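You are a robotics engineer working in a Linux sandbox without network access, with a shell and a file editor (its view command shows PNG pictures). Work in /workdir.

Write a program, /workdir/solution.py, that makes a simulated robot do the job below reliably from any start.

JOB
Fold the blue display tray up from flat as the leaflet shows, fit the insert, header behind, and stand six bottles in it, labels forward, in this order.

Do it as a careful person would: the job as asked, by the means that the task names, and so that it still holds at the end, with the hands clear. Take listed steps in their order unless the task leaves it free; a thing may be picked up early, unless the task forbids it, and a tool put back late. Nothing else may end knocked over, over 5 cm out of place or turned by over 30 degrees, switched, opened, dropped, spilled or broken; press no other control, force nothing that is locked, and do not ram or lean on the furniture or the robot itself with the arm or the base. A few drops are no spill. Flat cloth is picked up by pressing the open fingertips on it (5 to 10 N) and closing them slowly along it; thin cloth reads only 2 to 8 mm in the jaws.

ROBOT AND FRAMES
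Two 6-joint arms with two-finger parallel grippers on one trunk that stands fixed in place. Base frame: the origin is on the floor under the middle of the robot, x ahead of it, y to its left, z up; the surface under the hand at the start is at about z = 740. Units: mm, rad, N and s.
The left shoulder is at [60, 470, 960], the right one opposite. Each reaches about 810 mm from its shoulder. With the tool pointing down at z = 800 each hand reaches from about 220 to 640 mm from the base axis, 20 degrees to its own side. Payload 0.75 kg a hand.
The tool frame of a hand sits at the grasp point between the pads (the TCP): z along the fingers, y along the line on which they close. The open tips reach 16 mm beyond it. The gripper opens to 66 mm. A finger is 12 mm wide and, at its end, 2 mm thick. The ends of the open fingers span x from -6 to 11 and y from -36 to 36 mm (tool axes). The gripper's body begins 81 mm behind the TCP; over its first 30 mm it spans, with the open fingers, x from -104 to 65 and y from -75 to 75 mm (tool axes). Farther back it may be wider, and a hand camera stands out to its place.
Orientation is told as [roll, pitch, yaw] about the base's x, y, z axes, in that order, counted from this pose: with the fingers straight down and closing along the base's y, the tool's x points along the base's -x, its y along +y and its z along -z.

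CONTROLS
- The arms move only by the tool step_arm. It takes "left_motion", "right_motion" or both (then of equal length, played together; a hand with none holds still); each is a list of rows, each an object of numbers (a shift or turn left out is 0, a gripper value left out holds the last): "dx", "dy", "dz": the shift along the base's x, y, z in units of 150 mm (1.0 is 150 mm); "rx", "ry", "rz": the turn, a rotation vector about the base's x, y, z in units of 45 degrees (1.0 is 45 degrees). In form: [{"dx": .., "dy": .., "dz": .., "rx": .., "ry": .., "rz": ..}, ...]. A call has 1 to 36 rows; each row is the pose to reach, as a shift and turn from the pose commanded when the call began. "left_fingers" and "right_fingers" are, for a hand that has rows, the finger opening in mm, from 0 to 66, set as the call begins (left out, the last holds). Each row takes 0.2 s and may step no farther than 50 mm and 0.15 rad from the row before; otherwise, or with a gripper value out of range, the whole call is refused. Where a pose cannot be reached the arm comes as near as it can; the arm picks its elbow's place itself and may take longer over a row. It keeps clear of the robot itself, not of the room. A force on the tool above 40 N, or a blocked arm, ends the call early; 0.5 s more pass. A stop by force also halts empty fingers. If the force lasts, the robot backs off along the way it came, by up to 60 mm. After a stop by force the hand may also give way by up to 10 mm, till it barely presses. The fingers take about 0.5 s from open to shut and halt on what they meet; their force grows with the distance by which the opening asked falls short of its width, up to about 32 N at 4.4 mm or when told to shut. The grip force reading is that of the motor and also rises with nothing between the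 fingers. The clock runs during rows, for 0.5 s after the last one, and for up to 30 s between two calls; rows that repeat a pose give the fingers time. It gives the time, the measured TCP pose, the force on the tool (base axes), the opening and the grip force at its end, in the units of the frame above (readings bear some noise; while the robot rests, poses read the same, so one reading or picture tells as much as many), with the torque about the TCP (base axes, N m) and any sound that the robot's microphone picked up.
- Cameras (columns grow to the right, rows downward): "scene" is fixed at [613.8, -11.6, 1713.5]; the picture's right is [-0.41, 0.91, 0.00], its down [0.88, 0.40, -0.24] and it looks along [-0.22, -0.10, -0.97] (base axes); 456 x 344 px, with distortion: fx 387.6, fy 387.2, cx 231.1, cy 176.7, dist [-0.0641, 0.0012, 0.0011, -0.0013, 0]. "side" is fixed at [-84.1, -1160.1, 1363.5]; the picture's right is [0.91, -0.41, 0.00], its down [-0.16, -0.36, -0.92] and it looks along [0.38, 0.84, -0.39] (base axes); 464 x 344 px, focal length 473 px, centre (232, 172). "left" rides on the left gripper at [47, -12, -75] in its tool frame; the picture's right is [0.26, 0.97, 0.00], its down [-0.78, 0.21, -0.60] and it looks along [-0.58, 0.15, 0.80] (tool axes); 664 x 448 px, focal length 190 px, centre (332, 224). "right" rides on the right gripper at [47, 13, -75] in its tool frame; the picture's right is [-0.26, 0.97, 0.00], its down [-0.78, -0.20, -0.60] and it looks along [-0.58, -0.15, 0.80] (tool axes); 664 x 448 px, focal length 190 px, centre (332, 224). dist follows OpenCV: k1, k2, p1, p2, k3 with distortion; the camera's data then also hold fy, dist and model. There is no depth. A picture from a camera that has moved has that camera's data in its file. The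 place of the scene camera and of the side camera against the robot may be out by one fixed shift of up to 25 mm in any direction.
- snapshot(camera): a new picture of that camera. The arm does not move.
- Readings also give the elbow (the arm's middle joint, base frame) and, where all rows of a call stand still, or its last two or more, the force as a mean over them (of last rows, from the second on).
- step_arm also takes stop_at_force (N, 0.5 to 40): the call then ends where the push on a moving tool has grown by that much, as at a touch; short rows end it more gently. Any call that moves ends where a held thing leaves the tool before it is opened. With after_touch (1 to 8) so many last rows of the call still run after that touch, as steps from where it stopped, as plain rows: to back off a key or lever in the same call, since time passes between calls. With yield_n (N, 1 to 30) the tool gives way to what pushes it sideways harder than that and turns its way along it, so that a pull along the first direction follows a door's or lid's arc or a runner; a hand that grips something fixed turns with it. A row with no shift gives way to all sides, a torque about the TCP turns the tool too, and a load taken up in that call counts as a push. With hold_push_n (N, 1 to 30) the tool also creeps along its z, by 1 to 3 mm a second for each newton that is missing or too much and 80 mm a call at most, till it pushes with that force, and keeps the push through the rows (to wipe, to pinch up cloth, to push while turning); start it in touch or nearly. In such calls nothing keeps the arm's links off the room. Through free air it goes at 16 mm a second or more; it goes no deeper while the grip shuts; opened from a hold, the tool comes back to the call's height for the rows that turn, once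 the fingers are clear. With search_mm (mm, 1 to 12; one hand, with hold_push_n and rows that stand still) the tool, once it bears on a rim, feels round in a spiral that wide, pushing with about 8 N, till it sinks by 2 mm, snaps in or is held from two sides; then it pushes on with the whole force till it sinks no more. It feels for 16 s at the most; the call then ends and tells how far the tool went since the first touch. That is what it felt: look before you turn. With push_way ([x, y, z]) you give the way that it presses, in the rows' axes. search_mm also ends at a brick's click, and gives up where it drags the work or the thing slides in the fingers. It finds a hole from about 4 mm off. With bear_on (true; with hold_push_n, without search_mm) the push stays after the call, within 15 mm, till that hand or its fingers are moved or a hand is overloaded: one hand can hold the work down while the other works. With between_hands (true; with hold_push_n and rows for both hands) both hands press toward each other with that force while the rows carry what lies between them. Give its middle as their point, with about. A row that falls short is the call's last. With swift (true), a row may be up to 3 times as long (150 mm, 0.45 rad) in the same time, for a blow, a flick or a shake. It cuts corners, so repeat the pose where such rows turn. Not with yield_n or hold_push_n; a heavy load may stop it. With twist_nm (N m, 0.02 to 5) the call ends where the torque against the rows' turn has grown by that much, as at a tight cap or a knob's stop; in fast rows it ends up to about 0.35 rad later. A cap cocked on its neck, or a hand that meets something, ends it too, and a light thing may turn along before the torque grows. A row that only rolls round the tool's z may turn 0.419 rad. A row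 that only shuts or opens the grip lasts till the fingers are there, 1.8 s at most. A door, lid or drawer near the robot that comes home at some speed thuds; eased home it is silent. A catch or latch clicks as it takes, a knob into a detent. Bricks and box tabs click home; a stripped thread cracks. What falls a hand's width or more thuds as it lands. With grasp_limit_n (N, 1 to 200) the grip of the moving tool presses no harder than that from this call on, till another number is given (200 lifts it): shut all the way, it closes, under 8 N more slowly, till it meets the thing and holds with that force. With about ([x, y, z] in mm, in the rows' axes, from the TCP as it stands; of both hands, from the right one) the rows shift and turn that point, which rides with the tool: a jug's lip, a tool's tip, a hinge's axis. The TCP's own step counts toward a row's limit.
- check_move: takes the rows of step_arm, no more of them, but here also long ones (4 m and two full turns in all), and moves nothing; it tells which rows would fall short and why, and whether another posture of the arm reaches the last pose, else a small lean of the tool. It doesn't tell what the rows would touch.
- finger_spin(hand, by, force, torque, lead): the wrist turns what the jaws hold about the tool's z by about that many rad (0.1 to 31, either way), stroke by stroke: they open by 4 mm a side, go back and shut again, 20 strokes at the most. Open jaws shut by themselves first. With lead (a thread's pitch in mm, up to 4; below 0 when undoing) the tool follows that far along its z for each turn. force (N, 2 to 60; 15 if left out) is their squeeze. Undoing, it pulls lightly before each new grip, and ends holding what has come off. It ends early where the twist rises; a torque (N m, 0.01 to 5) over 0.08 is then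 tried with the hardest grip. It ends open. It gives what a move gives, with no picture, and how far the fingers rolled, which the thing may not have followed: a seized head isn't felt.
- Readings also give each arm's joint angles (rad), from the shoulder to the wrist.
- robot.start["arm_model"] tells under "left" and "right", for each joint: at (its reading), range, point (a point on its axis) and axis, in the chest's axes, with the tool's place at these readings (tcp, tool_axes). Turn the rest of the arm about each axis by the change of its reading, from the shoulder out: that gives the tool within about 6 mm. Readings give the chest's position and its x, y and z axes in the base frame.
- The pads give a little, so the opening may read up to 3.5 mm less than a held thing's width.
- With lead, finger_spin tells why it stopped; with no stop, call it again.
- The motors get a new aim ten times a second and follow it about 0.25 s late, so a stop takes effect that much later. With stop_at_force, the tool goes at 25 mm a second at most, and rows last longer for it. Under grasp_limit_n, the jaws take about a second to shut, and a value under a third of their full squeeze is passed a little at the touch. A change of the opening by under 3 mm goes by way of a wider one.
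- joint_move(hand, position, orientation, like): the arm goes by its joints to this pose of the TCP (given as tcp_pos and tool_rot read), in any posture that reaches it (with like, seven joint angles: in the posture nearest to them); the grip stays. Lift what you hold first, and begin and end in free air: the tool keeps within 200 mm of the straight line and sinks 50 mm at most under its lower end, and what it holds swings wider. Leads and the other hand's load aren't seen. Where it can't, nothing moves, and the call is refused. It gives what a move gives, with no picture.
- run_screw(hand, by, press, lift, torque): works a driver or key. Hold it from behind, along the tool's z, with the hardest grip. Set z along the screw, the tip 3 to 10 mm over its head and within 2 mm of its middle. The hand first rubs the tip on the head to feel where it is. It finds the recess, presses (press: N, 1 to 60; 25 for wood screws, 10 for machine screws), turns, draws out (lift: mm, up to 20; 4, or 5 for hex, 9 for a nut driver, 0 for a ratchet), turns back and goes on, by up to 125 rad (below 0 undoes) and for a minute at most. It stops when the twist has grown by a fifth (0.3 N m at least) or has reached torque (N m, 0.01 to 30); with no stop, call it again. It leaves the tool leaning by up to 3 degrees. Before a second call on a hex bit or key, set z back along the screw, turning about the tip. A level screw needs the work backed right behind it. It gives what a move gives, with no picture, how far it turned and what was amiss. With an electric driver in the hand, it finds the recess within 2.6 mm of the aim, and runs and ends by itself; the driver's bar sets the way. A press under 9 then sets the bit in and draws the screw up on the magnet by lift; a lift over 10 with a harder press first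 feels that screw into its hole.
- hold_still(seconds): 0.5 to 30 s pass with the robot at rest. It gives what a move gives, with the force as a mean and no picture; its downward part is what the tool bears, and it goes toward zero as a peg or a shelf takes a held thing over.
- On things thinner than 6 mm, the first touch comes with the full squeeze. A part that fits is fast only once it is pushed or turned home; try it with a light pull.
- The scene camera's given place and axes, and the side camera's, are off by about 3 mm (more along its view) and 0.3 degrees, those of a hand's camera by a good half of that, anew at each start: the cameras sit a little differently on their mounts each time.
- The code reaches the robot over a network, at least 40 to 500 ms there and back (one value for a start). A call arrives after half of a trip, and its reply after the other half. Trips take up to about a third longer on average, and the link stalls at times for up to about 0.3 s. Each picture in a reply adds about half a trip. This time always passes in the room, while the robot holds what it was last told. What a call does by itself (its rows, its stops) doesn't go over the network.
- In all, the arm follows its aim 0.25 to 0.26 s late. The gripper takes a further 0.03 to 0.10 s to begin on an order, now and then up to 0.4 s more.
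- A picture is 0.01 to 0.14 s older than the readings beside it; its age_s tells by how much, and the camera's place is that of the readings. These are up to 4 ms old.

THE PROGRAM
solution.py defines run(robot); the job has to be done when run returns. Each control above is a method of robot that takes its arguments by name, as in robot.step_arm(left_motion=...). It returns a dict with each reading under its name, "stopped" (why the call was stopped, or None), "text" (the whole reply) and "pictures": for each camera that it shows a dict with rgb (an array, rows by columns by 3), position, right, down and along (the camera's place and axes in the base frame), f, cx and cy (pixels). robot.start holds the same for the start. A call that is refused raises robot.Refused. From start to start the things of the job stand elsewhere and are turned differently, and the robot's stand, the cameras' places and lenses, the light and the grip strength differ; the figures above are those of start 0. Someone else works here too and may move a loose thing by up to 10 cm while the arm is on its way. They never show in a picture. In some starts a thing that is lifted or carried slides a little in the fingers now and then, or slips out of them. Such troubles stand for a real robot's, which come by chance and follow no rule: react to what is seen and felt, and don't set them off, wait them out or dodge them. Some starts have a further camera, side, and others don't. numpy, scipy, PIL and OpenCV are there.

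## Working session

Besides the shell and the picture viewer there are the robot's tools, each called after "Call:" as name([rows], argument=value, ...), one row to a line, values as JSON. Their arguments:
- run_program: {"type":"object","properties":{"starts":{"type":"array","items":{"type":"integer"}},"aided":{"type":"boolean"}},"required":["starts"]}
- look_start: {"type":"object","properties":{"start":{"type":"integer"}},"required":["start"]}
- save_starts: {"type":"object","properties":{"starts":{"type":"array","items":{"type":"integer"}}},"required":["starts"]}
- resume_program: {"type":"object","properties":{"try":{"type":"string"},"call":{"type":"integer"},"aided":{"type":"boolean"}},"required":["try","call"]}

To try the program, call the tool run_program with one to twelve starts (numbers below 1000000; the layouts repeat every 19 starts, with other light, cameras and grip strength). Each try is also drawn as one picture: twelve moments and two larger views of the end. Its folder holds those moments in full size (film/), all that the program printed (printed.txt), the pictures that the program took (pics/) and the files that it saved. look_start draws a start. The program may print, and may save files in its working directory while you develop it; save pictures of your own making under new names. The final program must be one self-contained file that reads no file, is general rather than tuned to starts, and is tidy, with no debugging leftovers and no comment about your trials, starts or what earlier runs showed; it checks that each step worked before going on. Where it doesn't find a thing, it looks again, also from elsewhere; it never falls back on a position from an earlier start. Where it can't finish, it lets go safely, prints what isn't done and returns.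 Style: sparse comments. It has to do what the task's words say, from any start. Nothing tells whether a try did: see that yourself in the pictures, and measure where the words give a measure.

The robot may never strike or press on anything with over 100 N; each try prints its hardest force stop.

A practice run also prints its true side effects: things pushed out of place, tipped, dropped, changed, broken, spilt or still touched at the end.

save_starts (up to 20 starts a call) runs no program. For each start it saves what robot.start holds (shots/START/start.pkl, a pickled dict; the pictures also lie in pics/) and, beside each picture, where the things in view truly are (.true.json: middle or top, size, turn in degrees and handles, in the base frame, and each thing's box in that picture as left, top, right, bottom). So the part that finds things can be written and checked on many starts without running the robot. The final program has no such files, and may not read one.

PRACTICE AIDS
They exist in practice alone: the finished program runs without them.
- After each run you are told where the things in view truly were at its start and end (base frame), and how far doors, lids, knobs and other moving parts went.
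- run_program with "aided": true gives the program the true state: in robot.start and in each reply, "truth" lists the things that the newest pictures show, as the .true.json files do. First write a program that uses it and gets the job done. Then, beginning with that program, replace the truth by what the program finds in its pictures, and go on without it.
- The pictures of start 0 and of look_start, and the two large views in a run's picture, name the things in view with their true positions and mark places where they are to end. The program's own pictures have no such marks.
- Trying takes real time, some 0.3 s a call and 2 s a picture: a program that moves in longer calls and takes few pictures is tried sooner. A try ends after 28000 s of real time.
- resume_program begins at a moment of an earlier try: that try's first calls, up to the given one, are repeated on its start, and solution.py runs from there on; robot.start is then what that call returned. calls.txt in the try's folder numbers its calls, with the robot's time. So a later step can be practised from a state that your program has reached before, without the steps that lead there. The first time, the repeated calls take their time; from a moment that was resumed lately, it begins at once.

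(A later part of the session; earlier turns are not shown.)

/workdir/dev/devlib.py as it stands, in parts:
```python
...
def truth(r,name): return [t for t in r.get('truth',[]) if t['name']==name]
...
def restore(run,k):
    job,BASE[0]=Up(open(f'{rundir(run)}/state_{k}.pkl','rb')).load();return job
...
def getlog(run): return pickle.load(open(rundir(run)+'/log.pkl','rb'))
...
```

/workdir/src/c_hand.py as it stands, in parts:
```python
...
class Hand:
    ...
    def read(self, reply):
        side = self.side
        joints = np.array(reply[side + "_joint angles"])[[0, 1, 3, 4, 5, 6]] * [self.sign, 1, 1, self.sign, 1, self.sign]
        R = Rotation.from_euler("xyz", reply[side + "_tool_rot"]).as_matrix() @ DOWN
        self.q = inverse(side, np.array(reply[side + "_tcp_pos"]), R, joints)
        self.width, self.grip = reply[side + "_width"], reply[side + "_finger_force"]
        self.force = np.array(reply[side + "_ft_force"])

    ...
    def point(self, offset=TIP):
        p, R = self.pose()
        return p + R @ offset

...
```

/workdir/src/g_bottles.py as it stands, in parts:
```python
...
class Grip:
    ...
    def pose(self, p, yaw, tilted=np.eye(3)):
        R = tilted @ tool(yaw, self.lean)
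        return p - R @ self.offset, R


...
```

View /workdir/runs/064_start241/film.png

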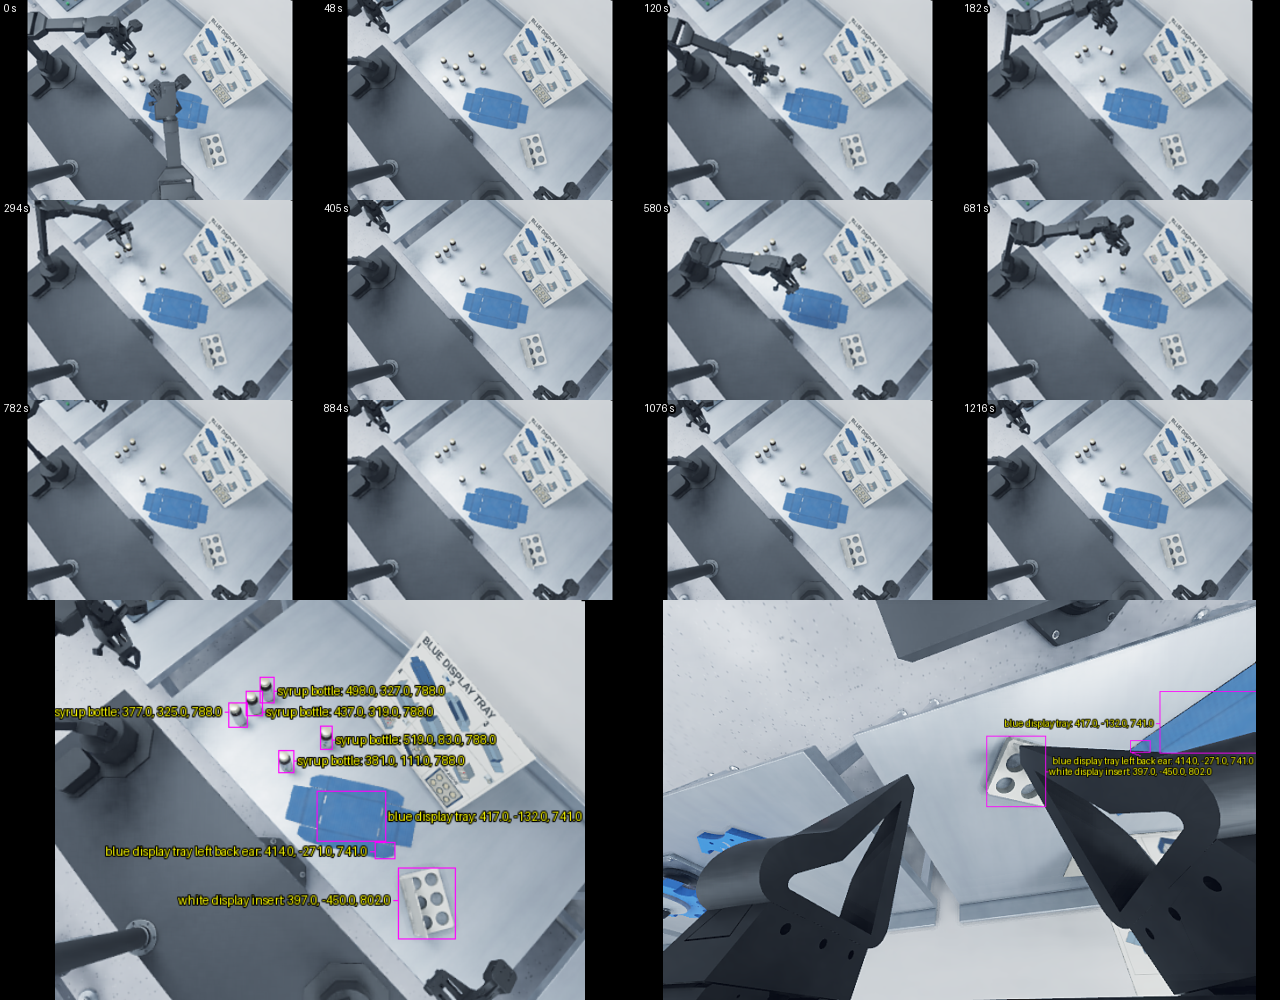

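```bash
cd /workdir; sed -n '/^131 survey/,$p' runs/064_start241/out.txt | cut -c1-170 | grep -v "lying\|survey" | head -30; python3 - <<'E'
exec(open('/workdir/dev/devlib.py').read())
L=getlog('064_start241');rig=restore('064_start241',1).rig;h=rig.left
last=None
for i in list(range(72,94))+list(range(108,119))+list(range(132,175)):
    name,kw,r,_=L[i]
    if name!='step_arm' or 'left_motion' not in kw: continue
    h.read(r);p,R=h.pose()
    B=sorted((tuple(int(v) for v in b['centre']),int(b['tilt'])) for b in truth(r,'syrup bottle') if b['centre'][1]>170 or b['centre'][2]<700)
    print(i,len(kw['left_motion']),h.point()-UP*TABLE,'z',R[:,2].round(1),'w%.0f'%h.width,h.force,B if B!=last else '',r.get('heard') or '',(r['stopped'] or '')[:50]);last=B
E
```

```text
141 stand up [538.7 261.9 757.5] 1.4999999999999998 0.6000000000000001
148 picked 26.9 32.6
152 tilt 0.164 0.146 -0.114
152 grip 0.164 0.000 [ 0.4  0.1 -1.5] [ 0.4  0.1 -1.5]
152 bring HIGH
154 tilt 0.160 0.142 -0.094
154 grip 0.160 0.000 [-0.2 -0.1  0.6] [-0.2 -0.1  0.6]
156 down 6.2510419852081505
160 hover [3.1 2.5 0. ]
moving the bottles aside: only 5 of 6 bottles were found
moving the bottles aside: only 5 of 6 bottles were found
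moving the bottles aside: only 5 of 6 bottles were found
moving the bottles aside: only 5 of 6 bottles were found
moving the bottles aside: only 5 of 6 bottles were found
GAVE UP moving the bottles aside
72 2 [311.3 174.4  79.9] z [ 0.1 -0.1 -1. ] w46 [ 1.4 -0.9  1.5] [((310, 175, 788), 0), ((377, 325, 788), 0), ((436, 322, 788), 0), ((556, 323, 788), 0)]  
73 4 [310.2 175.6  80.6] z [ 0.1 -0.1 -1. ] w27 [ 2.6 -3.3 -0.4] [((308, 175, 789), 0), ((377, 325, 788), 0), ((436, 322, 788), 0), ((556, 323, 788), 0)]  
74 10 [310.8 254.2  95.8] z [ 0.1 -0.1 -1. ] w0 [-2.7  2.3 -0.1] [((377, 325, 788), 0), ((436, 322, 788), 0), ((478, 241, 758), 90), ((556, 323, 788), 0)]  stopped in row 7 (left hand): the held thing left 
75 3 [317.9 249.1 105.3] z [ 0.1 -0.1 -1. ] w14 [ 1.4  0.  -2.2] [((377, 325, 788), 0), ((436, 322, 788), 0), ((544, 265, 758), 90), ((556, 323, 788), 0)]  
76 3 [315.7 248.5 162.7] z [ 0.1 -0.1 -1. ] w14 [-0.4 -0.4 -3.3] [((377, 325, 788), 0), ((436, 322, 788), 0), ((537, 263, 758), 90), ((556, 323, 788), 0)]  
77 13 [249.7 553.4 217. ] z [ 0.  0. -1.] w65 [-2.7 -1.8 -1.4]   
79 4 [247.2 561.  214.9] z [ 0.  0. -1.] w65 [1.1 0.7 1.6]   
81 13 [433.8 321.  255.9] z [ 0.  0. -1.] w65 [-2.9  2.5 -1.5]   
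83 8 [543.2 274.  255.4] z [-0. -0. -1.] w65 [-6.6  2.4 -2.1]   
85 8 [558.6 270.5 152.2] z [ 0. -0. -1.] w65 [ 0.7 -0.1  2.1]   
87 18 [525.4 293.7 120.7] z [ 0.2 -0.7 -0.6] w46 [ 3.7 -0.7 -2.4]   
88 5 [544.  279.7  96.8] z [ 0.3 -0.8 -0.6] w45 [-4.8 -2.6 29.1] [((377, 325, 788), 0), ((436, 322, 788), 0), ((537, 263, 758), 90), ((566, 316, 790), 10)]  
90 4 [541.2 278.3  86. ] z [ 0.3 -0.8 -0.6] w46 [ 0.1 -0.2 -1.4] [((377, 325, 788), 0), ((436, 323, 788), 0), ((537, 263, 758), 90), ((564, 588, 749), 78)]  stopped in row 3 (left hand): the force on the too
91 3 [547.6 276.3 105.1] z [ 0.3 -0.8 -0.6] w60 [-1.  -0.6 -1.9] [((-6931, -3207, -60015), 108), ((377, 325, 788), 0), ((436, 323, 788), 0), ((537, 263, 758), 90)] crash 
92 3 [550.3 275.5 165. ] z [ 0.3 -0.8 -0.6] w60 [-0.2 -0.2 -3.3]   
93 18 [253.8 556.9 234.5] z [ 0.  0. -1.] w65 [1.7 0.3 1.4]   
109 18 [525.8 293.  122.4] z [ 0.3 -0.7 -0.7] w46 [ 4.1  0.2 -1.8]   
110 5 [525.2 294.3  51.6] z [ 0.3 -0.7 -0.6] w46 [-3.6  0.9  0.3]   
112 3 [530.5 290.4  34.4] z [ 0.2 -0.7 -0.6] w46 [-3.   0.6  1.6] [((-6931, -3207, -60015), 108), ((377, 325, 788), 0), ((437, 321, 788), 0), ((537, 263, 758), 90)]  
113 2 [535.7 288.1  32.1] z [ 0.2 -0.7 -0.6] w46 [-3.7  1.9 12.7] [((-6931, -3207, -60015), 108), ((377, 325, 788), 0), ((440, 319, 789), 3), ((537, 263, 758), 90)]  
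114 2 [537.7 288.   32.9] z [ 0.3 -0.7 -0.6] w46 [-4.3  3.7 33.4]   
115 2 [538.6 287.5  33.5] z [ 0.3 -0.7 -0.6] w46 [-0.3 -0.2  1.6] [((-6931, -3207, -60015), 108), ((377, 325, 788), 0), ((441, 319, 789), 4), ((537, 263, 758), 90)]  stopped in row 2 (left hand): the force on the too
116 3 [542.3 287.2  43.3] z [ 0.3 -0.7 -0.6] w60 [ 4.   1.  -2.7] [((-6931, -3207, -60015), 108), ((377, 325, 788), 0), ((437, 319, 788), 0), ((537, 263, 758), 90)]  
117 3 [542.4 286.8 101.5] z [ 0.3 -0.7 -0.6] w60 [ 3.5 -0.1 -2.8]   
118 20 [249.4 560.4 224.8] z [ 0.  0. -1.] w66 [3.  0.2 1.1]   
132 11 [567.4 362.9 253.7] z [-0.  0. -1.] w66 [-7.6  1.6 -2.5]   
134 16 [335.5  11.5 252.3] z [-0. -0. -1.] w66 [-4.4  7.2 -3.2]   
136 10 [517.6  92.1 245.7] z [ 0.2 -0.2 -1. ] w66 [-3.7  2.9 -0.5]   
138 16 [456.7 493.4 252.7] z [-0.  0. -1.] w66 [-0.3  0.4 -2.1]   
140 13 [557.1 262.9 152.5] z [-0.  0. -1.] w66 [-7.4  3.3 -0.8]   
142 27 [525.3 301.8 117.4] z [ 0.  -0.1 -1. ] w45 [ 5.6 -1.2 -0.1]   
143 5 [525.1 300.3  51.4] z [ 0.  -0.1 -1. ] w45 [-0.5 -0.1  1.7]   
145 3 [524.4 299.1  31.4] z [ 0.  -0.1 -1. ] w45 [ 1.  -0.1  2.1]   
146 2 [524.9 299.1  18.5] z [ 0.  -0.1 -1. ] w45 [ 0.8 -0.1  1.8]   
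147 2 [524.4 299.    9.1] z [ 0.  -0.1 -1. ] w45 [0.7 0.3 1.9]   
148 4 [524.3 298.5   8.1] z [ 0.  -0.1 -1. ] w27 [-0.6  0.1  2.1] [((-6931, -3207, -60015), 108), ((377, 325, 788), 0), ((437, 319, 788), 0), ((537, 262, 757), 90)]  
149 4 [522.3 299.6  35.7] z [ 0.  -0.1 -1. ] w27 [ 0.5  0.9 -4.1] [((-6931, -3207, -60015), 108), ((377, 325, 788), 0), ((437, 319, 788), 0), ((535, 263, 785), 90)]  
150 36 [408.7 239.  190.2] z [-0.3 -0.9 -0.3] w27 [ 3.9 -1.  -3.7] [((-6931, -3207, -60015), 108), ((377, 325, 788), 0), ((391, 263, 900), 39), ((437, 319, 788), 0)]  
151 9 [426.1 241.4 200.5] z [-0.2 -1.  -0.1] w27 [ 1.1 -0.9  0.1] [((-6931, -3207, -60015), 108), ((377, 325, 788), 0), ((428, 253, 899), 1), ((437, 319, 788), 0)]  
153 10 [493.6 316.4 201. ] z [-0.2 -1.  -0.1] w27 [-5.  -1.5  0.6] [((-6931, -3207, -60015), 108), ((377, 325, 788), 0), ((437, 319, 788), 0), ((495, 328, 899), 0)]  
155 5 [492.  315.9  93.4] z [-0.2 -1.  -0.1] w27 [-3.9 -0.5  1.6] [((-6931, -3207, -60015), 108), ((377, 325, 788), 0), ((437, 319, 788), 0), ((493, 327, 791), 0)]  
156 3 [495.7 316.2  90.8] z [-0.2 -1.  -0.1] w27 [-4.7  1.   8.8] [((-6931, -3207, -60015), 108), ((377, 325, 788), 0), ((437, 319, 788), 0), ((497, 327, 788), 0)]  
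157 3 [494.4 316.1  90.6] z [-0.2 -1.  -0.1] w38 [ 4.9  0.8 -3.1] [((-6931, -3207, -60015), 108), ((377, 325, 788), 0), ((437, 319, 788), 0), ((498, 327, 788), 0)]  
158 4 [494.8 316.1 124.8] z [-0.2 -1.  -0.1] w38 [ 5.1  0.2 -2.9]   
159 25 [476.4 330.3 114.3] z [ 0.2 -0.1 -1. ] w66 [ 3.5 -0.4 -1.1]   
161 13 [245.1 561.8 215.9] z [ 0.  0. -1.] w66 [2.8 0.5 0.4]   
163 13 [435.2 318.9 252.2] z [-0. -0. -1.] w66 [-3.9  1.7 -1.4]   
165 8 [335.5 215.1 255.2] z [-0. -0. -1.] w66 [ 4.1 -2.8 -0.3]   
167 10 [531.2 219.6 251.5] z [ 0.1 -0.  -1. ] w66 [-6.6  4.  -1.8]   
169 11 [350.8 364.8 254.7] z [-0. -0. -1.] w66 [ 3.1 -0.3  0.6]   
171 11 [564.  366.8 254.8] z [-0. -0. -1.] w66 [-7.2  1.2 -2.1]   
173 16 [335.6  10.6 254.8] z [-0. -0. -1.] w66 [-4.3  7.6 -2.3]   
```

```bash
cd /workdir && ls && ls src dev && wc -l src/*.py && cat build sol
```

```text
brief
build
dev
dry
geo.py
o
pics
runs
sheet
shots
sol
solution.py
src
start0
summ.py
dev:
D3.pkl
__pycache__
an1.py
an10.py
an11.py
an12.py
an13.py
an14.py
an15.py
an16.py
an17.py
an18.py
an19.py
an2.py
an20.py
an3.py
an4.py
an5.py
an6.py
an7.py
an8.py
an9.py
cal3.pkl
devlib.py
devlib_old.py
entries.py
entrystats.py
fine.py
fold1.py
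fold2.py
grip.pkl
jumps.py
kin.py
lib0.py
poses3.pkl
slides.py
solution_055.py
solution_056.py
solution_062.py
solution_063.py
src_043
src_049
src_050
src_054
src_056
state_a.pkl
state_b.pkl
state_c.pkl
state_d.pkl
state_e.pkl
state_f.pkl
t1.py
t2.py
unused.py
util.py
vis0.py

src:
a_base.py
b_cam.py
c_hand.py
d2_model.py
d3_things.py
d_tray.py
e_rig.py
f_fold.py
g_bottles.py
h_insert.py
i_job.py
   134 src/a_base.py
   148 src/b_cam.py
   169 src/c_hand.py
   171 src/d2_model.py
   176 src/d3_things.py
    74 src/d_tray.py
    84 src/e_rig.py
   521 src/f_fold.py
   354 src/g_bottles.py
   126 src/h_insert.py
   187 src/i_job.py
  2144 total
#!/usr/bin/env python3
import glob,re,subprocess
s=''.join(open(f).read() for f in sorted(glob.glob('/workdir/src/*.py')))
s=''.join(l for l in s.splitlines(True) if not re.match(r'\s*log\(',l))
assert not re.search(r'\b(tell|brief|log)\(',s)
compile(s,'solution.py','exec')
open('/workdir/solution.py','w').write(s)
print(len(s.splitlines()),'lines')
#!/bin/bash
printf "exec(open('/workdir/dev/devlib.py').read())\ndef run(robot): dev_run(robot,lambda r:play(r,$1))\n" > /workdir/solution.py
```

```bash
cd /workdir && cat src/g_bottles.py
```

```text
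# ---------------------------------------------------------------- handling bottles

ROW = [vec(x, y, TABLE + TALL / 2) for y, first in ((325, 315), (380, 345)) for x in range(first, 620, 60)]
PARKED, OVER_RIM = 298, 74
NEARBY = (0, 0), (-2.5, 0), (0, 2.5), (0, -2.5), (2.5, 0)
CAP_GRIP = vec(4, 0, 7.5)
SPINE = np.outer([-30, 0, 30], UP)


def apart(a, b):
    return np.linalg.norm((a - b)[:2])


def off_line(p, a, b):
    p, a, b = p[:2], a[:2], b[:2]
    return np.linalg.norm(p - a - (b - a) * np.clip((p - a) @ (b - a) / ((b - a) @ (b - a) + 1e-9), 0, 1))


def hand_gap(pose, width, points):
    """How far the hand stays from these points."""
    P, w = (points - pose[0]) @ pose[1], width / 2
    P[:, 1] = abs(P[:, 1])
    boxes = np.array([((-8, w, -10), (14, w + 10, 16)), ((-27, w, -77), (28, w + 24, -20)), ((-24, 0, -100), (24, 77, -77)),
                      ((25, 0, -93), (66, 26, -72)), ((-120, 0, -142), (-40, 26, -97)), ((-42, 0, -260), (42, 42, -100))])
    return np.linalg.norm(np.maximum(boxes[:, None, 0] - P, P - boxes[:, None, 1]).clip(0), axis=-1).min(initial=99)


class Grip:
    """How a bottle sits in the hand: the tool's lean when it is upright, and its middle in the tool's frame."""

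    def __init__(self, lean, offset=None):
        self.lean = lean
        self.offset = CAP_GRIP - tool(0, lean)[2] * 41 if offset is None else offset
        self.foot = self.offset - tool(0, lean)[2] * TALL / 2

    def pose(self, p, yaw, tilted=np.eye(3)):
        R = tilted @ tool(yaw, self.lean)
        return p - R @ self.offset, R


class Bottles:
    def __init__(self, rig):
        self.rig, self.hand = rig, rig.left
        self.loose, self.fallen, self.grip = [], [], None
        self.empty, self.insert = [0, 3, 1, 4, 2, 5], None

    def confirmed(self, view, near=None, reach=130):
        limits = {} if near is None else dict(xs=(near[0] - reach, near[0] + reach), ys=(near[1] - reach, near[1] + reach))
        fits = [fit_bottle(view, bottle) for _, bottle in spot_bottles(view, **limits)[:9]]
        return [middle(bottle) for bottle, misfit in fits if misfit < (0.14 if near is None else 0.17)]

    def in_tray(self, p):
        return self.insert is not None and np.all(abs((p - self.insert[0]) @ self.insert[1])[:2] < (95, 62))

    def filled(self):
        return [self.insert[0] + self.insert[1] @ vec(*HOLES[k, :2], TALL / 2) for k in range(6) if k not in self.empty]

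    def gap(self, pose, width, *left_out):
        """The room between the hand and the things around it."""
        points = [p + SPINE for p in self.loose + self.filled() if not any(p is other for other in left_out)]
        points += [middle(bottle) + SPINE @ axes(bottle).T for bottle in self.fallen]
        if self.insert:
            rim = [(x, y, 32) for x in range(-78, 79, 26) for y in (-46, 46)] + [(x, y, 32) for x in (-78, 78) for y in (-16, 16)]
            header = [(x, HEADER_Y, z) for x in range(-60, 61, 30) for z in (70, 110)]
            points.append(np.array(rim + header) @ self.insert[1].T + self.insert[0])
        return hand_gap(pose, width, np.reshape(np.vstack(points) if points else [], (-1, 3))) - RADIUS

    def lying(self, view, **limits):
        """The fallen bottle that the view shows best, if any."""
        view = copy.copy(view)
        upright = draw(view, [(P, 1) for p in self.loose + self.filled() for P, _ in bottle_faces(standing(*p[:2]), view.p)], 1)
        view.free = view.free * (cv2.dilate(upright, disc(3)) < 0.1)
        fits = [fit_bottle(view, bottle, ("x", "y", "yaw")) for _, bottle in spot_bottles(view, lying=True, **limits)[:5]]
        fits = [(bottle_score(view, middle(bottle), axes(bottle)[:, 2]) - 3 * misfit, bottle)
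                for bottle, misfit in fits if misfit < 0.17 and not self.in_tray(middle(bottle))]
        log("lying", [(middle(b), round(np.degrees(b["yaw"])), round(float(m), 2)) for m, b in fits])
        return max(fits, key=lambda fit: fit[0], default=(0, None))[1]

    def search(self):
        """Looks from place after place till every bottle that is not in the tray has been found."""
        self.rig.home(self.hand)
        spots = [middle(bottle)[:2] for _, bottle in spot_bottles(self.rig.scene())[:6] if not self.in_tray(middle(bottle))]
        places = [np.median(spots or [(450, 200)], 0), (330, 200), (540, 200), (340, 350), (560, 350), (330, 0), (560, 30), (450, 480)]
        self.loose, self.fallen, been = [], [], []
        while places and len(self.loose) + len(self.fallen) < len(self.empty):
            been.append(vec(*places.pop(0), TABLE + 40))
            view = self.rig.gaze(self.hand, been[-1], 310, 0.0)
            for p in self.confirmed(view):
                if all(apart(p, other) > 28 for other in self.loose) and not self.in_tray(p):
                    self.loose.append(p)
            bottle = len(self.loose) < len(self.empty) and self.lying(view)
            if bottle:
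                p = middle(bottle)
                if all(apart(p, other) > 50 for other in been):
                    places.insert(0, p[:2])
                elif apart(p, been[-1]) <= 50 and all(apart(p, middle(other)) > 28 for other in self.fallen):
                    self.fallen.append(bottle)
            log("survey", len(self.loose), len(self.fallen))

    def survey(self):
        """Finds the loose bottles and stands fallen ones up."""
        searches = 0
        while len(self.loose) < len(self.empty):
            if searches == 4:
                raise Failed(f"only {len(self.loose)} of {len(self.empty)} bottles were found")
            self.search()
            searches += 1
            if self.fallen:
                self.stand_up(self.fallen.pop(0))

    def vantage(self, k, grip, yaw):
        return grip.pose(self.loose[k] + rz(yaw) @ vec(-22, 0, 32), yaw)

    def hover(self, k, grip, yaw):
        """Looks at a bottle from just over its cap, renews its place and gives the way its label faces."""
        clear = 106 if apart(self.hand.point(), self.loose[k]) < 80 else 150
        self.rig.travel(self.hand, *self.vantage(k, grip, yaw), clear, fingers=66, grasp_limit_n=200, rest=2)
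        view = self.hand.look()
        found = [p for p in self.confirmed(view, self.loose[k], 30) if apart(p, self.loose[k]) < 22]
        if not found:
            raise Failed("a bottle is not where it was")
        log("hover", found[0] - self.loose[k])
        self.loose[k] = found[0]
        return label_heading(view, standing(*found[0][:2]))

    def grasp(self, grip, pose):
        rig, hand = self.rig, self.hand
        rig.move(hand, above(pose, 28), above(pose, 22), fingers=46)
        rig.move(hand, above(pose, 10), learn=True)
        rig.place(hand, *pose)
        rig.move(hand, pose, fingers=0, rest=3)
        log("picked", hand.width, hand.grip)
        if not 23 < hand.width < 30:
            raise Failed("the grip missed a bottle's cap")
        self.grip = grip

    def pick(self, k, grip, yaw):
        self.grasp(grip, grip.pose(self.loose[k], yaw))
        self.loose.pop(k)

    def check_grip(self):
        """Finds in a picture how the bottle sits in the hand."""
        view, (p, R) = self.hand.look(), self.hand.pose()
        axis = R @ tool(0, self.grip.lean)[2]
        yaw = tool_yaw(R)
        start = dict(zip("xyz", p + R @ self.grip.offset), yaw=yaw, tilt=np.arctan2(axis @ rz(yaw)[:, 0], axis[2]))
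        bottle, misfit = fit_bottle(view, start, ("x", "y", "z"))
        tilted, less = fit_bottle(view, start, ("x", "y", "z", "tilt"))
        log("tilt", "%.3f %.3f %.3f" % (misfit, less, tilted["tilt"] - start["tilt"]))
        if less < 0.7 * misfit and abs(tilted["tilt"] - start["tilt"]) > 0.04:
            bottle, misfit = tilted, less
        grip = Grip(self.grip.lean + bottle["tilt"] - start["tilt"], (middle(bottle) - p) @ R)
        log("grip", "%.3f %.3f" % (misfit, grip.lean - self.grip.lean), grip.offset - self.grip.offset, grip.foot - self.grip.foot)
        if misfit > 0.5 or self.hand.width < 20:
            raise Failed("the bottle is not in the hand")
        self.grip = grip
        return view, bottle

    def carry(self, goal, yaws, height):
        """Takes the bottle, with its foot at that height, to over the goal; gives the yaw chosen."""
        hand, grip = self.hand, self.grip
        p, R = hand.aim()
        level = TABLE + TALL / 2 + height
        first = grip.pose(vec(*(p + R @ grip.offset)[:2], level), tool_yaw(R))
        ways = [(hand.glide(first, grip.pose(vec(*goal[:2], level), yaw), grip.offset), yaw) for yaw in yaws]
        (_, poses), yaw = max(ways, key=lambda way: min(way[0][0], 0.2))
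        self.rig.move(hand, *poses, step=24, learn=True)
        return yaw

    def bring(self, goal, yaws):
        """Carries the bottle low over the table where a way is free, else over the others."""
        here, step = self.hand.point(self.grip.offset), vec(0, -60, 0)
        ways = [here, goal], [here, goal + step, goal], [here, here + step, goal + step, goal]
        low = [way for way in ways if abs(self.grip.lean) < 0.6 and not any(map(self.blocked, way, way[1:]))]
        log("bring", "low" if low else "HIGH")
        return [self.carry(p, yaws, 13 if low else 110) for p in (low or ways)[0][1:]][-1]

    def blocked(self, a, b):
        return (any(off_line(p, a, b) < 47 for p in self.loose) or any(off_line(middle(p), a, b) < 75 for p in self.fallen)
                or any(map(self.in_tray, np.linspace(a, b, 12) - (0, 25, 0))))

    def release(self, pose):
        self.rig.move(self.hand, pose, fingers=38, rest=2)
        self.grip = None
        self.rig.move(self.hand, above(pose, 36), rest=2)

    def set_down(self, near=None):
        """Stands the bottle in the hand on a free place of the row."""
        hand, grip, options = self.hand, self.grip, []
        near = hand.point(grip.offset) if near is None else near
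        for slot in ROW:
            if all(apart(slot, p) > 56 for p in self.loose) and all(apart(slot, middle(b)) > 80 for b in self.fallen):
                poses = {yaw: grip.pose(slot, yaw) for yaw in (tool_yaw(hand.aim()[1]), -1.2, -0.6, 0.0, -1.8, 1.2, 1.8, 2.4)}
                yaws = [yaw for yaw, pose in poses.items() if hand.room(pose, above(pose, 110)) > 0.03 and self.gap(pose, 38) > 6]
                options += [(apart(slot, near) + 1000 * (slot[1] > ROW[0][1]), slot, yaws)] * bool(yaws)
        if not options:
            raise Failed("there is no free place for a bottle")
        _, slot, yaws = min(options, key=lambda option: option[0])
        yaw = self.bring(slot, yaws)
        self.check_grip()
        pose = self.grip.pose(slot, yaw)
        self.rig.move(hand, above(pose, 6), learn=True)
        self.rig.move(hand, above(pose, -4), step=5)
        log("down", hand.lag())
        self.release(above(pose, hand.lag() - 4.5))
        self.loose.append(slot)
        self.hover(-1, Grip(0.2), hand.bearing(slot))

    def easy_grip(self, k):
        """The most upright grip that the arm can take and that keeps the hand off the neighbours."""
        hand, p, options = self.hand, self.loose[k], []
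        for lean, turn in itertools.product(np.arange(0.15, 1.06, 0.1), (0, -0.4, 0.4, -0.8, 0.8, -1.3, 1.3)):
            grip, yaw = Grip(lean), hand.bearing(p) + turn
            pose = grip.pose(p, yaw)
            score = 5 * min(hand.room(pose, above(pose, 45)), 0.1) + min(self.gap(pose, 46, p), 10) / 15 - 0.5 * lean - 0.02 * abs(turn)
            options.append((score, grip, yaw))
        return max(options, key=lambda option: option[0])[1:]

    def park(self, k, near=None):
        grip, yaw = self.easy_grip(k)
        self.hover(k, grip, yaw)
        self.pick(k, grip, yaw)
        self.set_down(near)

    def clear_away(self):
        """Moves the bottles out of the room that the folding needs."""
        self.survey()
        while any(p[1] < PARKED for p in self.loose):
            self.park(max((k for k, p in enumerate(self.loose) if p[1] < PARKED), key=lambda k: self.loose[k][1]))

    def stand_up(self, bottle):
        """Takes a fallen bottle by its cap, turns it upright in the air and parks it."""
        rig, hand = self.rig, self.hand

        def look_again(view):
            x, y, _ = middle(bottle)
            found = self.lying(view, xs=(x - 45, x + 45), ys=(y - 45, y + 45))
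            if not found:
                raise Failed("a fallen bottle is not where it was")
            return found

        bottle, options = look_again(rig.gaze(hand, middle(bottle), 230, clear=110)), []
        for lean, flip in itertools.product(np.arange(0.7, 1.6, 0.1), (0, np.pi)):
            grip = Grip(-lean if flip else lean)
            pose = p, R = grip.pose(middle(bottle), flip, axes(bottle))
            if (p[2] + HULL[2:] @ R[2]).min() > TABLE + 15 and (lean < 1.15 or not flip):
                gap = min(self.gap(above(pose, up), 46) for up in (0, 40))
                options.append((10 * min(hand.room(pose, above(pose, 130)), 0.05) + min(gap, 8) / 20 - 0.2 * lean, grip, flip))
        _, grip, flip = max(options, key=lambda option: option[0])
        log("stand up", middle(bottle), grip.lean, _)
        rig.travel(hand, *above(grip.pose(middle(bottle), flip, axes(bottle)), 110), 110, fingers=46)
        rig.move(hand, above(grip.pose(middle(bottle), flip, axes(bottle)), 40), learn=True, rest=2)
        bottle = look_again(hand.look())
        pose = grip.pose(middle(bottle), flip, axes(bottle))
        self.grasp(grip, pose)
        upright = [grip.pose(vec(430, 250, TABLE + TALL / 2 + 115), yaw) for yaw in np.arange(-3.0, 3.1, 0.3)]
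        rig.move(hand, above(pose, 30), step=10, rest=0)
        rig.travel(hand, *max(upright, key=lambda pose: hand.room(pose)), 110, [grip.foot + circle(RADIUS, 6)])
        self.check_grip()
        self.set_down()

    def pick_by_label(self, k):
        """Picks a bottle up with its label toward the hand's camera, if it can; gives how far it is turned from that."""
        hand, grip = self.hand, Grip(0.2)

        def room(yaw):
            return min(hand.room(grip.pose(self.loose[k], yaw), self.vantage(k, grip, yaw)), 0.06)

        yaws = hand.bearing(self.loose[k]) + vec(0, 1.25, 2.5, -1.25, -2.5, -1.9, -0.6, 0.6, 1.9)
        label = next(filter(None, (self.hover(k, grip, yaw) for yaw in yaws if room(yaw) > 0.02)), None)
        if label is None:
            return None
        yaw = min(label + np.pi + vec(0, 0.1, -0.1, 0.2, -0.2, 0.3, -0.3), key=lambda yaw: abs(yaw - label - np.pi) - 20 * room(yaw))
        if room(yaw) < 0.02:
            return None
        label = self.hover(k, grip, yaw) or label
        self.pick(k, grip, yaw)
        return wrap(yaw - label - np.pi)

    def door(self, y):
        """A place just left of the tray."""
        return self.insert[0] + self.insert[1] @ vec(-150, y, 0)

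    def fetch(self, y):
        """Brings the nearest bottle beside the tray and gives its label's turn; one that slid far is gripped anew."""
        for slack in (9, 9, 9, 14, 25):
            k = min(range(len(self.loose)), key=lambda k: apart(self.loose[k], self.insert[0]))
            off = self.pick_by_label(k)
            if off is None:
                self.park(k, ROW[0])
                continue
            offset = self.grip.offset
            self.bring(self.door(y), [heading(self.insert[1]) + np.pi / 2 + off])
            self.check_grip()
            if np.linalg.norm(self.grip.offset - offset) < slack:
                return off
            self.set_down()
        raise Failed("no bottle could be gripped well with its label in view")

    def stand_in(self):
        """Stands a bottle in the next hole, its label away from the header."""
        rig, hand, hole = self.rig, self.hand, HOLES[self.empty[0]]
        off = self.fetch(hole[1])

        def seat(dx, dy):
            p, R = self.insert
            return p + R @ vec(hole[0] + dx, hole[1] + dy + 1, TALL / 2), heading(R) + np.pi / 2 + off

        p, yaw = seat(-40, 0)
        self.carry(p, [yaw], OVER_RIM)
        view, bottle = self.check_grip()
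        seen, rims = refit_insert(view, self.insert, slack=(6, 6, 0.01, 1e-4, 1e-4, 0.02), holes=self.empty)
        label = label_heading(view, bottle)
        log("hole", self.empty[0], seen[0] - self.insert[0], "%.1f" % rims, label and "%.0f" % np.degrees(wrap(label - heading(seen[1]) + np.pi / 2)))
        if rims < 0.3 + 0.25 * len(self.empty) or apart(seen[0], self.insert[0]) > 20:
            raise Failed("the insert is not where it was")
        self.insert = seen
        if label is not None:
            off = wrap(tool_yaw(hand.pose()[1]) - label - np.pi)
        rig.move(hand, above(self.grip.pose(*seat(0, 0)), OVER_RIM - 8), rest=0)
        for shift in NEARBY:
            pose = self.grip.pose(*seat(*shift))
            rig.move(hand, above(pose, DECK + 12), learn=True)
            rig.place(hand, *above(pose, DECK + 4), self.grip.foot)
            rig.move(hand, above(pose, DECK - 12), step=6)
            log("entered", "%.1f" % hand.lag(), (hand.point(self.grip.foot) - seat(0, 0)[0])[:2])
            if hand.lag() < 5.5:
                break
        else:
            raise Failed("a bottle does not go into its hole")
        rig.move(hand, above(pose, -3), step=8)
        log("seated", "%.1f" % hand.lag())
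        self.release(above(pose, hand.lag() - 3.5))
        if not self.tick_off(hand.look()):
            raise Failed("a bottle does not stand in its hole")

    def tick_off(self, view):
        """Whether a bottle is seen to stand in the next hole, which then counts as filled."""
        p = self.insert[0] + self.insert[1] @ HOLES[self.empty[0]]
        bottle, misfit = fit_bottle(view, standing(*p[:2], CARD))
        log("stands", (middle(bottle) - p)[:2], "%.2f" % misfit)
        stands = misfit < 0.25 and apart(middle(bottle), p) < 8 and bottle_score(view, middle(bottle), UP) > 0.05
        self.empty = self.empty[int(stands):]
        return stands

    def put_back(self):
        """Stands a bottle that is still in the hand on the table."""
        hand = self.hand
        if self.grip and hand.width > 20:
            if self.insert and apart(hand.point(self.grip.offset), self.insert[0]) < 140:
                self.carry(self.door(-10), [tool_yaw(hand.aim()[1])], OVER_RIM)
            self.set_down()
```

```bash
cd /workdir && cat src/i_job.py src/e_rig.py && ls runs | tail -15
```

```text
# ---------------------------------------------------------------- the job

class Job:
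    def __init__(self, robot):
        self.rig = Rig(robot)
        self.folder, self.bottles, self.insert = Folder(self.rig), Bottles(self.rig), Insert(self.rig)
        self.sightings, self.blanks = [], []

    def sight(self, hand, distance, clear, *turns):
        """Looks at the flat blank with the hand turned in several ways, and fits the arm's errors to what it sees."""
        folder, good = self.folder, 0
        for yaw, lean, toward in turns:
            view = self.rig.gaze(hand, frame(folder.tray).origin, distance, yaw, lean, toward, clear)
            tray, _ = spot_tray(view, folder.tray)
            pose = vec(*[tray[name] for name in PLACE])
            seen = sight_blank(view, pose)
            log("sight", hand.side, pose, seen and "%.2f" % seen[3])
            if seen is None or seen[3] < 0.5:
                continue
            for blanks in (self.blanks, self.blanks + [pose]):
                sightings = self.sightings + [(view, len(blanks) - 1, seen)]
                cals, blanks, errors = calibrate(self.rig.hands, sightings, blanks)
                log("cal", len(blanks), blanks[-1], abs(errors).max(1))
                if abs(errors).max() < 2.5:
                    self.sightings, self.blanks, (self.rig.left.cal, self.rig.right.cal) = sightings, blanks, cals
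                    folder.tray.update(zip(PLACE, blanks[-1]))
                    good += 1
                    break
        if good < 2:
            raise Failed("the blank's outline was not seen well")

    def new_blank(self):
        self.blanks.append(vec(*[self.folder.tray[name] for name in PLACE]))

    def learn_arms(self):
        for hand in self.rig.hands:
            self.rig.home(hand)
        self.folder.tray, misfit = spot_tray(self.rig.scene(), self.folder.tray)
        if misfit > 0.12:
            self.folder.find()
        self.new_blank()
        for hand in self.rig.hands[::-1]:
            out = hand.bearing(frame(self.folder.tray).origin)
            self.sight(hand, 300, 140, (out, 0, 0), (out + 0.9, 0.2, out + 1.2), (out - 0.9, 0.2, out - 1.2))
            self.rig.home(hand)

    def clear_bottles(self):
        self.bottles.clear_away()
        self.rig.home(self.rig.left)

    def find_insert(self):
        """Finds the loose insert; the right arm may hide it from the scene camera."""
        rig, guesses = self.rig, []
        for park in (rig.home, rig.aside):
            park(rig.right)
            guesses.append(spot_insert(rig.scene()))
        places = [pose[0][:2] for _, pose in sorted(guesses, key=lambda guess: -guess[0]) if pose]
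        self.insert.find(rig.right, places[:1] + [(400, -480), (400, -650), (540, -480), (400, -300)] + places[1:])

    def clear_insert(self):
        self.find_insert()
        p, R = self.insert.pose
        if any(x < 600 and y > -400 for x, y, _ in SLAB @ R.T + p):
            self.insert.set_aside()

    def square_blank(self):
        folder, rig = self.folder, self.rig
        for _ in range(8):
            folder.see(rig.right, {}, x=60, z=190)
            if folder.settled(WALL_STATIONS[1], 15):
                break
        else:
            raise Failed("the blank does not slide")
        rig.aside(rig.left)
        self.new_blank()
        half = np.pi / 2
        self.sight(rig.right, 200, 60, (0, 0.5, half), (-0.5, 0.1, 0), (half, 0.3, half))
        rig.home(rig.right)
        self.sight(rig.left, 200, 60, (-half, 0.3, -half), (0, 0.5, -half), (half, 0.35, -half))
        rig.travel(rig.left, frame(folder.tray).at(-260, 0, 140), rig.left.aim()[1], 100)

    def right_ears(self):
        folder, rig = self.folder, self.rig
        rig.aside(rig.right)
        folder.hold(rig.left, EAR_STATION)
        folder.fold_ears(rig.right)
        folder.let_go(rig.left)

    def end(self, hand, holder, station, sweep_station=None):
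        folder, rig = self.folder, self.rig
        if not folder.is_shut(hand):
            rig.aside(hand)
            folder.hold(holder, station)
            folder.fold_ears(hand)
            if sweep_station:
                folder.draw_to(holder, sweep_station)
                folder.see(hand, {})
            folder.close_end(hand, holder)
            folder.let_go(holder)
        rig.aside(holder)
        folder.lock_end(hand)

    def fit_insert(self):
        """Fits the insert, unless it is seen to sit in the tray already, and checks it."""
        rig, folder, insert = self.rig, self.folder, self.insert
        rig.home(rig.left)
        for _ in range(2):
            view = folder.overlook(rig.right, x=60, z=200)
            seen, rims = fit_insert(view, level(*[folder.tray[name] for name in PLACE], CARD))
            log("in tray", rims, seen[0])
            if rims > 3 and header_shown(view, seen):
                insert.pose = seen
                return rig.home(rig.right)
            self.find_insert()
            folder.see(rig.right, {}, x=60)
            if folder.away(LAST_STATION) > 60:
                folder.face_front()
                raise Failed("the tray had moved")
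            insert.fit(level(*[folder.tray[name] for name in PLACE], CARD))
        raise Failed("the insert does not sit in the tray")

    def add_bottle(self):
        rig, bottles = self.rig, self.bottles
        if not (bottles.insert and bottles.loose):
            near = (bottles.insert or self.insert.pose)[0]
            if bottles.insert and bottles.tick_off(rig.gaze(rig.left, near, 300, clear=150)):
                return
            places = near[:2] + [(0, 0), (0, 90), (0, -90), (90, 0), (-90, 0)]
            bottles.insert = self.insert.find(rig.left, places, CARD, bottles.empty)
            bottles.survey()
        bottles.stand_in()

    def stand_back(self):
        """Puts down what the hands hold, opens them and takes them away from the work."""
        rig = self.rig
        for carrier in (self.bottles, self.insert):
            with contextlib.suppress(Failed):
                carrier.put_back()
            carrier.grip = None
        self.bottles.loose, self.folder.held = [], None
        for hand in rig.hands:
            hand.bear()
            p, R = hand.pose()
            if hand.point()[2] < TABLE + 130:
                with contextlib.suppress(Failed):
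                    rig.move(hand, (p + UP * 2, R), fingers=min(hand.width + 14, 66), grasp_limit_n=200, rest=2)
                with contextlib.suppress(Failed):
                    rig.move(hand, (p + UP * 60, R))
        for hand in rig.hands:
            with contextlib.suppress(Failed):
                rig.home(hand)

    def attempt(self, name, step):
        for _ in range(8):
            try:
                step()
                return True
            except (Failed, ValueError, cv2.error) as problem:
                print(f"{name}: {problem}")
                self.stand_back()
        return False

    def steps(self):
        rig, folder = self.rig, self.folder
        return [("finding the blank", self.learn_arms),
                ("moving the bottles aside", self.clear_bottles),
                ("moving the insert aside", self.clear_insert),
                ("squaring the blank", self.square_blank),
                ("the back wall", lambda: folder.raise_wall(1)),
                ("the front wall", lambda: folder.raise_wall(-1)),
                ("the right ears", self.right_ears),
                ("the left end", lambda: self.end(rig.left, rig.right, EAR_STATION, BEND_STATION)),
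                ("the right end", lambda: self.end(rig.right, rig.left, LAST_STATION)),
                ("turning the print to the front", folder.face_front),
                ("the insert", self.fit_insert),
                *[(f"bottle {k + 1}", self.add_bottle) for k in range(6)],
                ("taking the hand away", lambda: rig.home(rig.left))]


def run(robot):
    job = Job(robot)
    steps = job.steps()
    while steps and job.attempt(*steps[0]):
        steps.pop(0)
    print("Not done: " + ", ".join(name for name, _ in steps) if steps else "Done.")


# ---------------------------------------------------------------- moving

def tool(yaw=0.0, lean=0.0, toward=None):
    """Fingers down and closing along yaw + 90 degrees, then leaned so that they point toward a heading."""
    toward = yaw if toward is None else toward
    return expm(lean * vec(np.sin(toward), -np.cos(toward), 0)) @ rz(yaw) @ DOWN


def tool_yaw(R):
    return np.arctan2(-R[0, 1], R[1, 1])


def above(pose, height):
    return pose[0] + UP * height, pose[1]


class Rig:
    def __init__(self, robot):
        self.robot = robot
        self.left, self.right = self.hands = [Hand(robot, "left"), Hand(robot, "right")]
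        self.clicks = 0

    def move(self, hand, *poses, fingers=None, step=30.0, turn=0.11, rest=1, learn=False, **options):
        """Moves a hand along straight lines through the poses."""
        goals, commands = hand.plan(poses, step, turn), [hand.command]
        for goal in goals + goals[-1:] * rest:
            command = hand.lead(goal)
            commands += between(commands[-1], command, pieces(commands[-1], command, 48, 0.14))
        if fingers is not None:
            options[hand.side + "_fingers"] = float(fingers)
        for first in range(1, len(commands), 36):
            try:
                reply = self.robot.step_arm(**{hand.side + "_motion": hand.rows(commands[first:first + 36])}, **options)
            except self.robot.Refused as refusal:
                hand.resync(commands[first - 1])
                raise Failed(str(refusal))
            self.clicks += str(reply.get("heard")).count("click")
            for each in self.hands:
                each.read(reply)
                if reply["stopped"]:
                    each.resync()
            if reply["stopped"]:
                raise (Slipped if "left the tool" in reply["stopped"] else Failed)(reply["stopped"])
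            if "out of reach" in reply["text"]:
                hand.resync(hand.command)
                raise Failed(f"the {hand.side} arm fell short")
        if learn:
            hand.learn()

    def travel(self, hand, p, R, clear=0.0, load=(), **options):
        self.move(hand, *hand.route(p, R, clear, load), step=42, turn=0.13, learn=True, **options)

    def place(self, hand, p, R, focus=TIP):
        """Goes to a pose in free air and corrects if it is well off it."""
        for tolerance in (2.2, 3.0, 0):
            self.move(hand, (p, R))
            hand.learn(focus)
            if np.linalg.norm(hand.point(focus) - p - R @ focus) < tolerance:
                break

    def home(self, hand):
        self.travel(hand, vec(250, -560 * hand.sign, TABLE + 230), DOWN, 150, fingers=66, grasp_limit_n=200)

    def aside(self, hand):
        self.travel(hand, vec(330, -300 * hand.sign, TABLE + 190), DOWN, 150)

    def gaze(self, hand, target, distance, yaw=None, lean=0.0, toward=0.0, clear=140.0):
        """Takes a picture of a point; the hand leans outward as far as it needs to."""
        out = hand.bearing(target)
        yaw = out if yaw is None else yaw
        for more in np.arange(0, 1.1, 0.08):
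            R = tool(0, more, out) @ DOWN @ tool(yaw, lean, toward)
            ray = R @ unit([-0.12, 0, 1])
            p = target - ray * distance - R @ hand.mount[0]
            p += ray * min((p[2] + HULL @ R[2]).min() - TABLE - clear, 0) / -ray[2]
            if hand.room((p, R)) > 0.06:
                self.travel(hand, p, R, clear, fingers=66, grasp_limit_n=200, rest=2)
                return hand.look()
        raise Failed(f"the {hand.side} hand cannot look at {np.round(target)}")

    def scene(self):
        return View(self.robot.snapshot(camera="scene")["pictures"]["scene"])
063_start318
063_start319
063_start320
063_start321
063_start322
064_start226
064_start240
064_start241
064_start242
064_start243
064_start244
064_start246
064_start305
064_start317
064_start321
```

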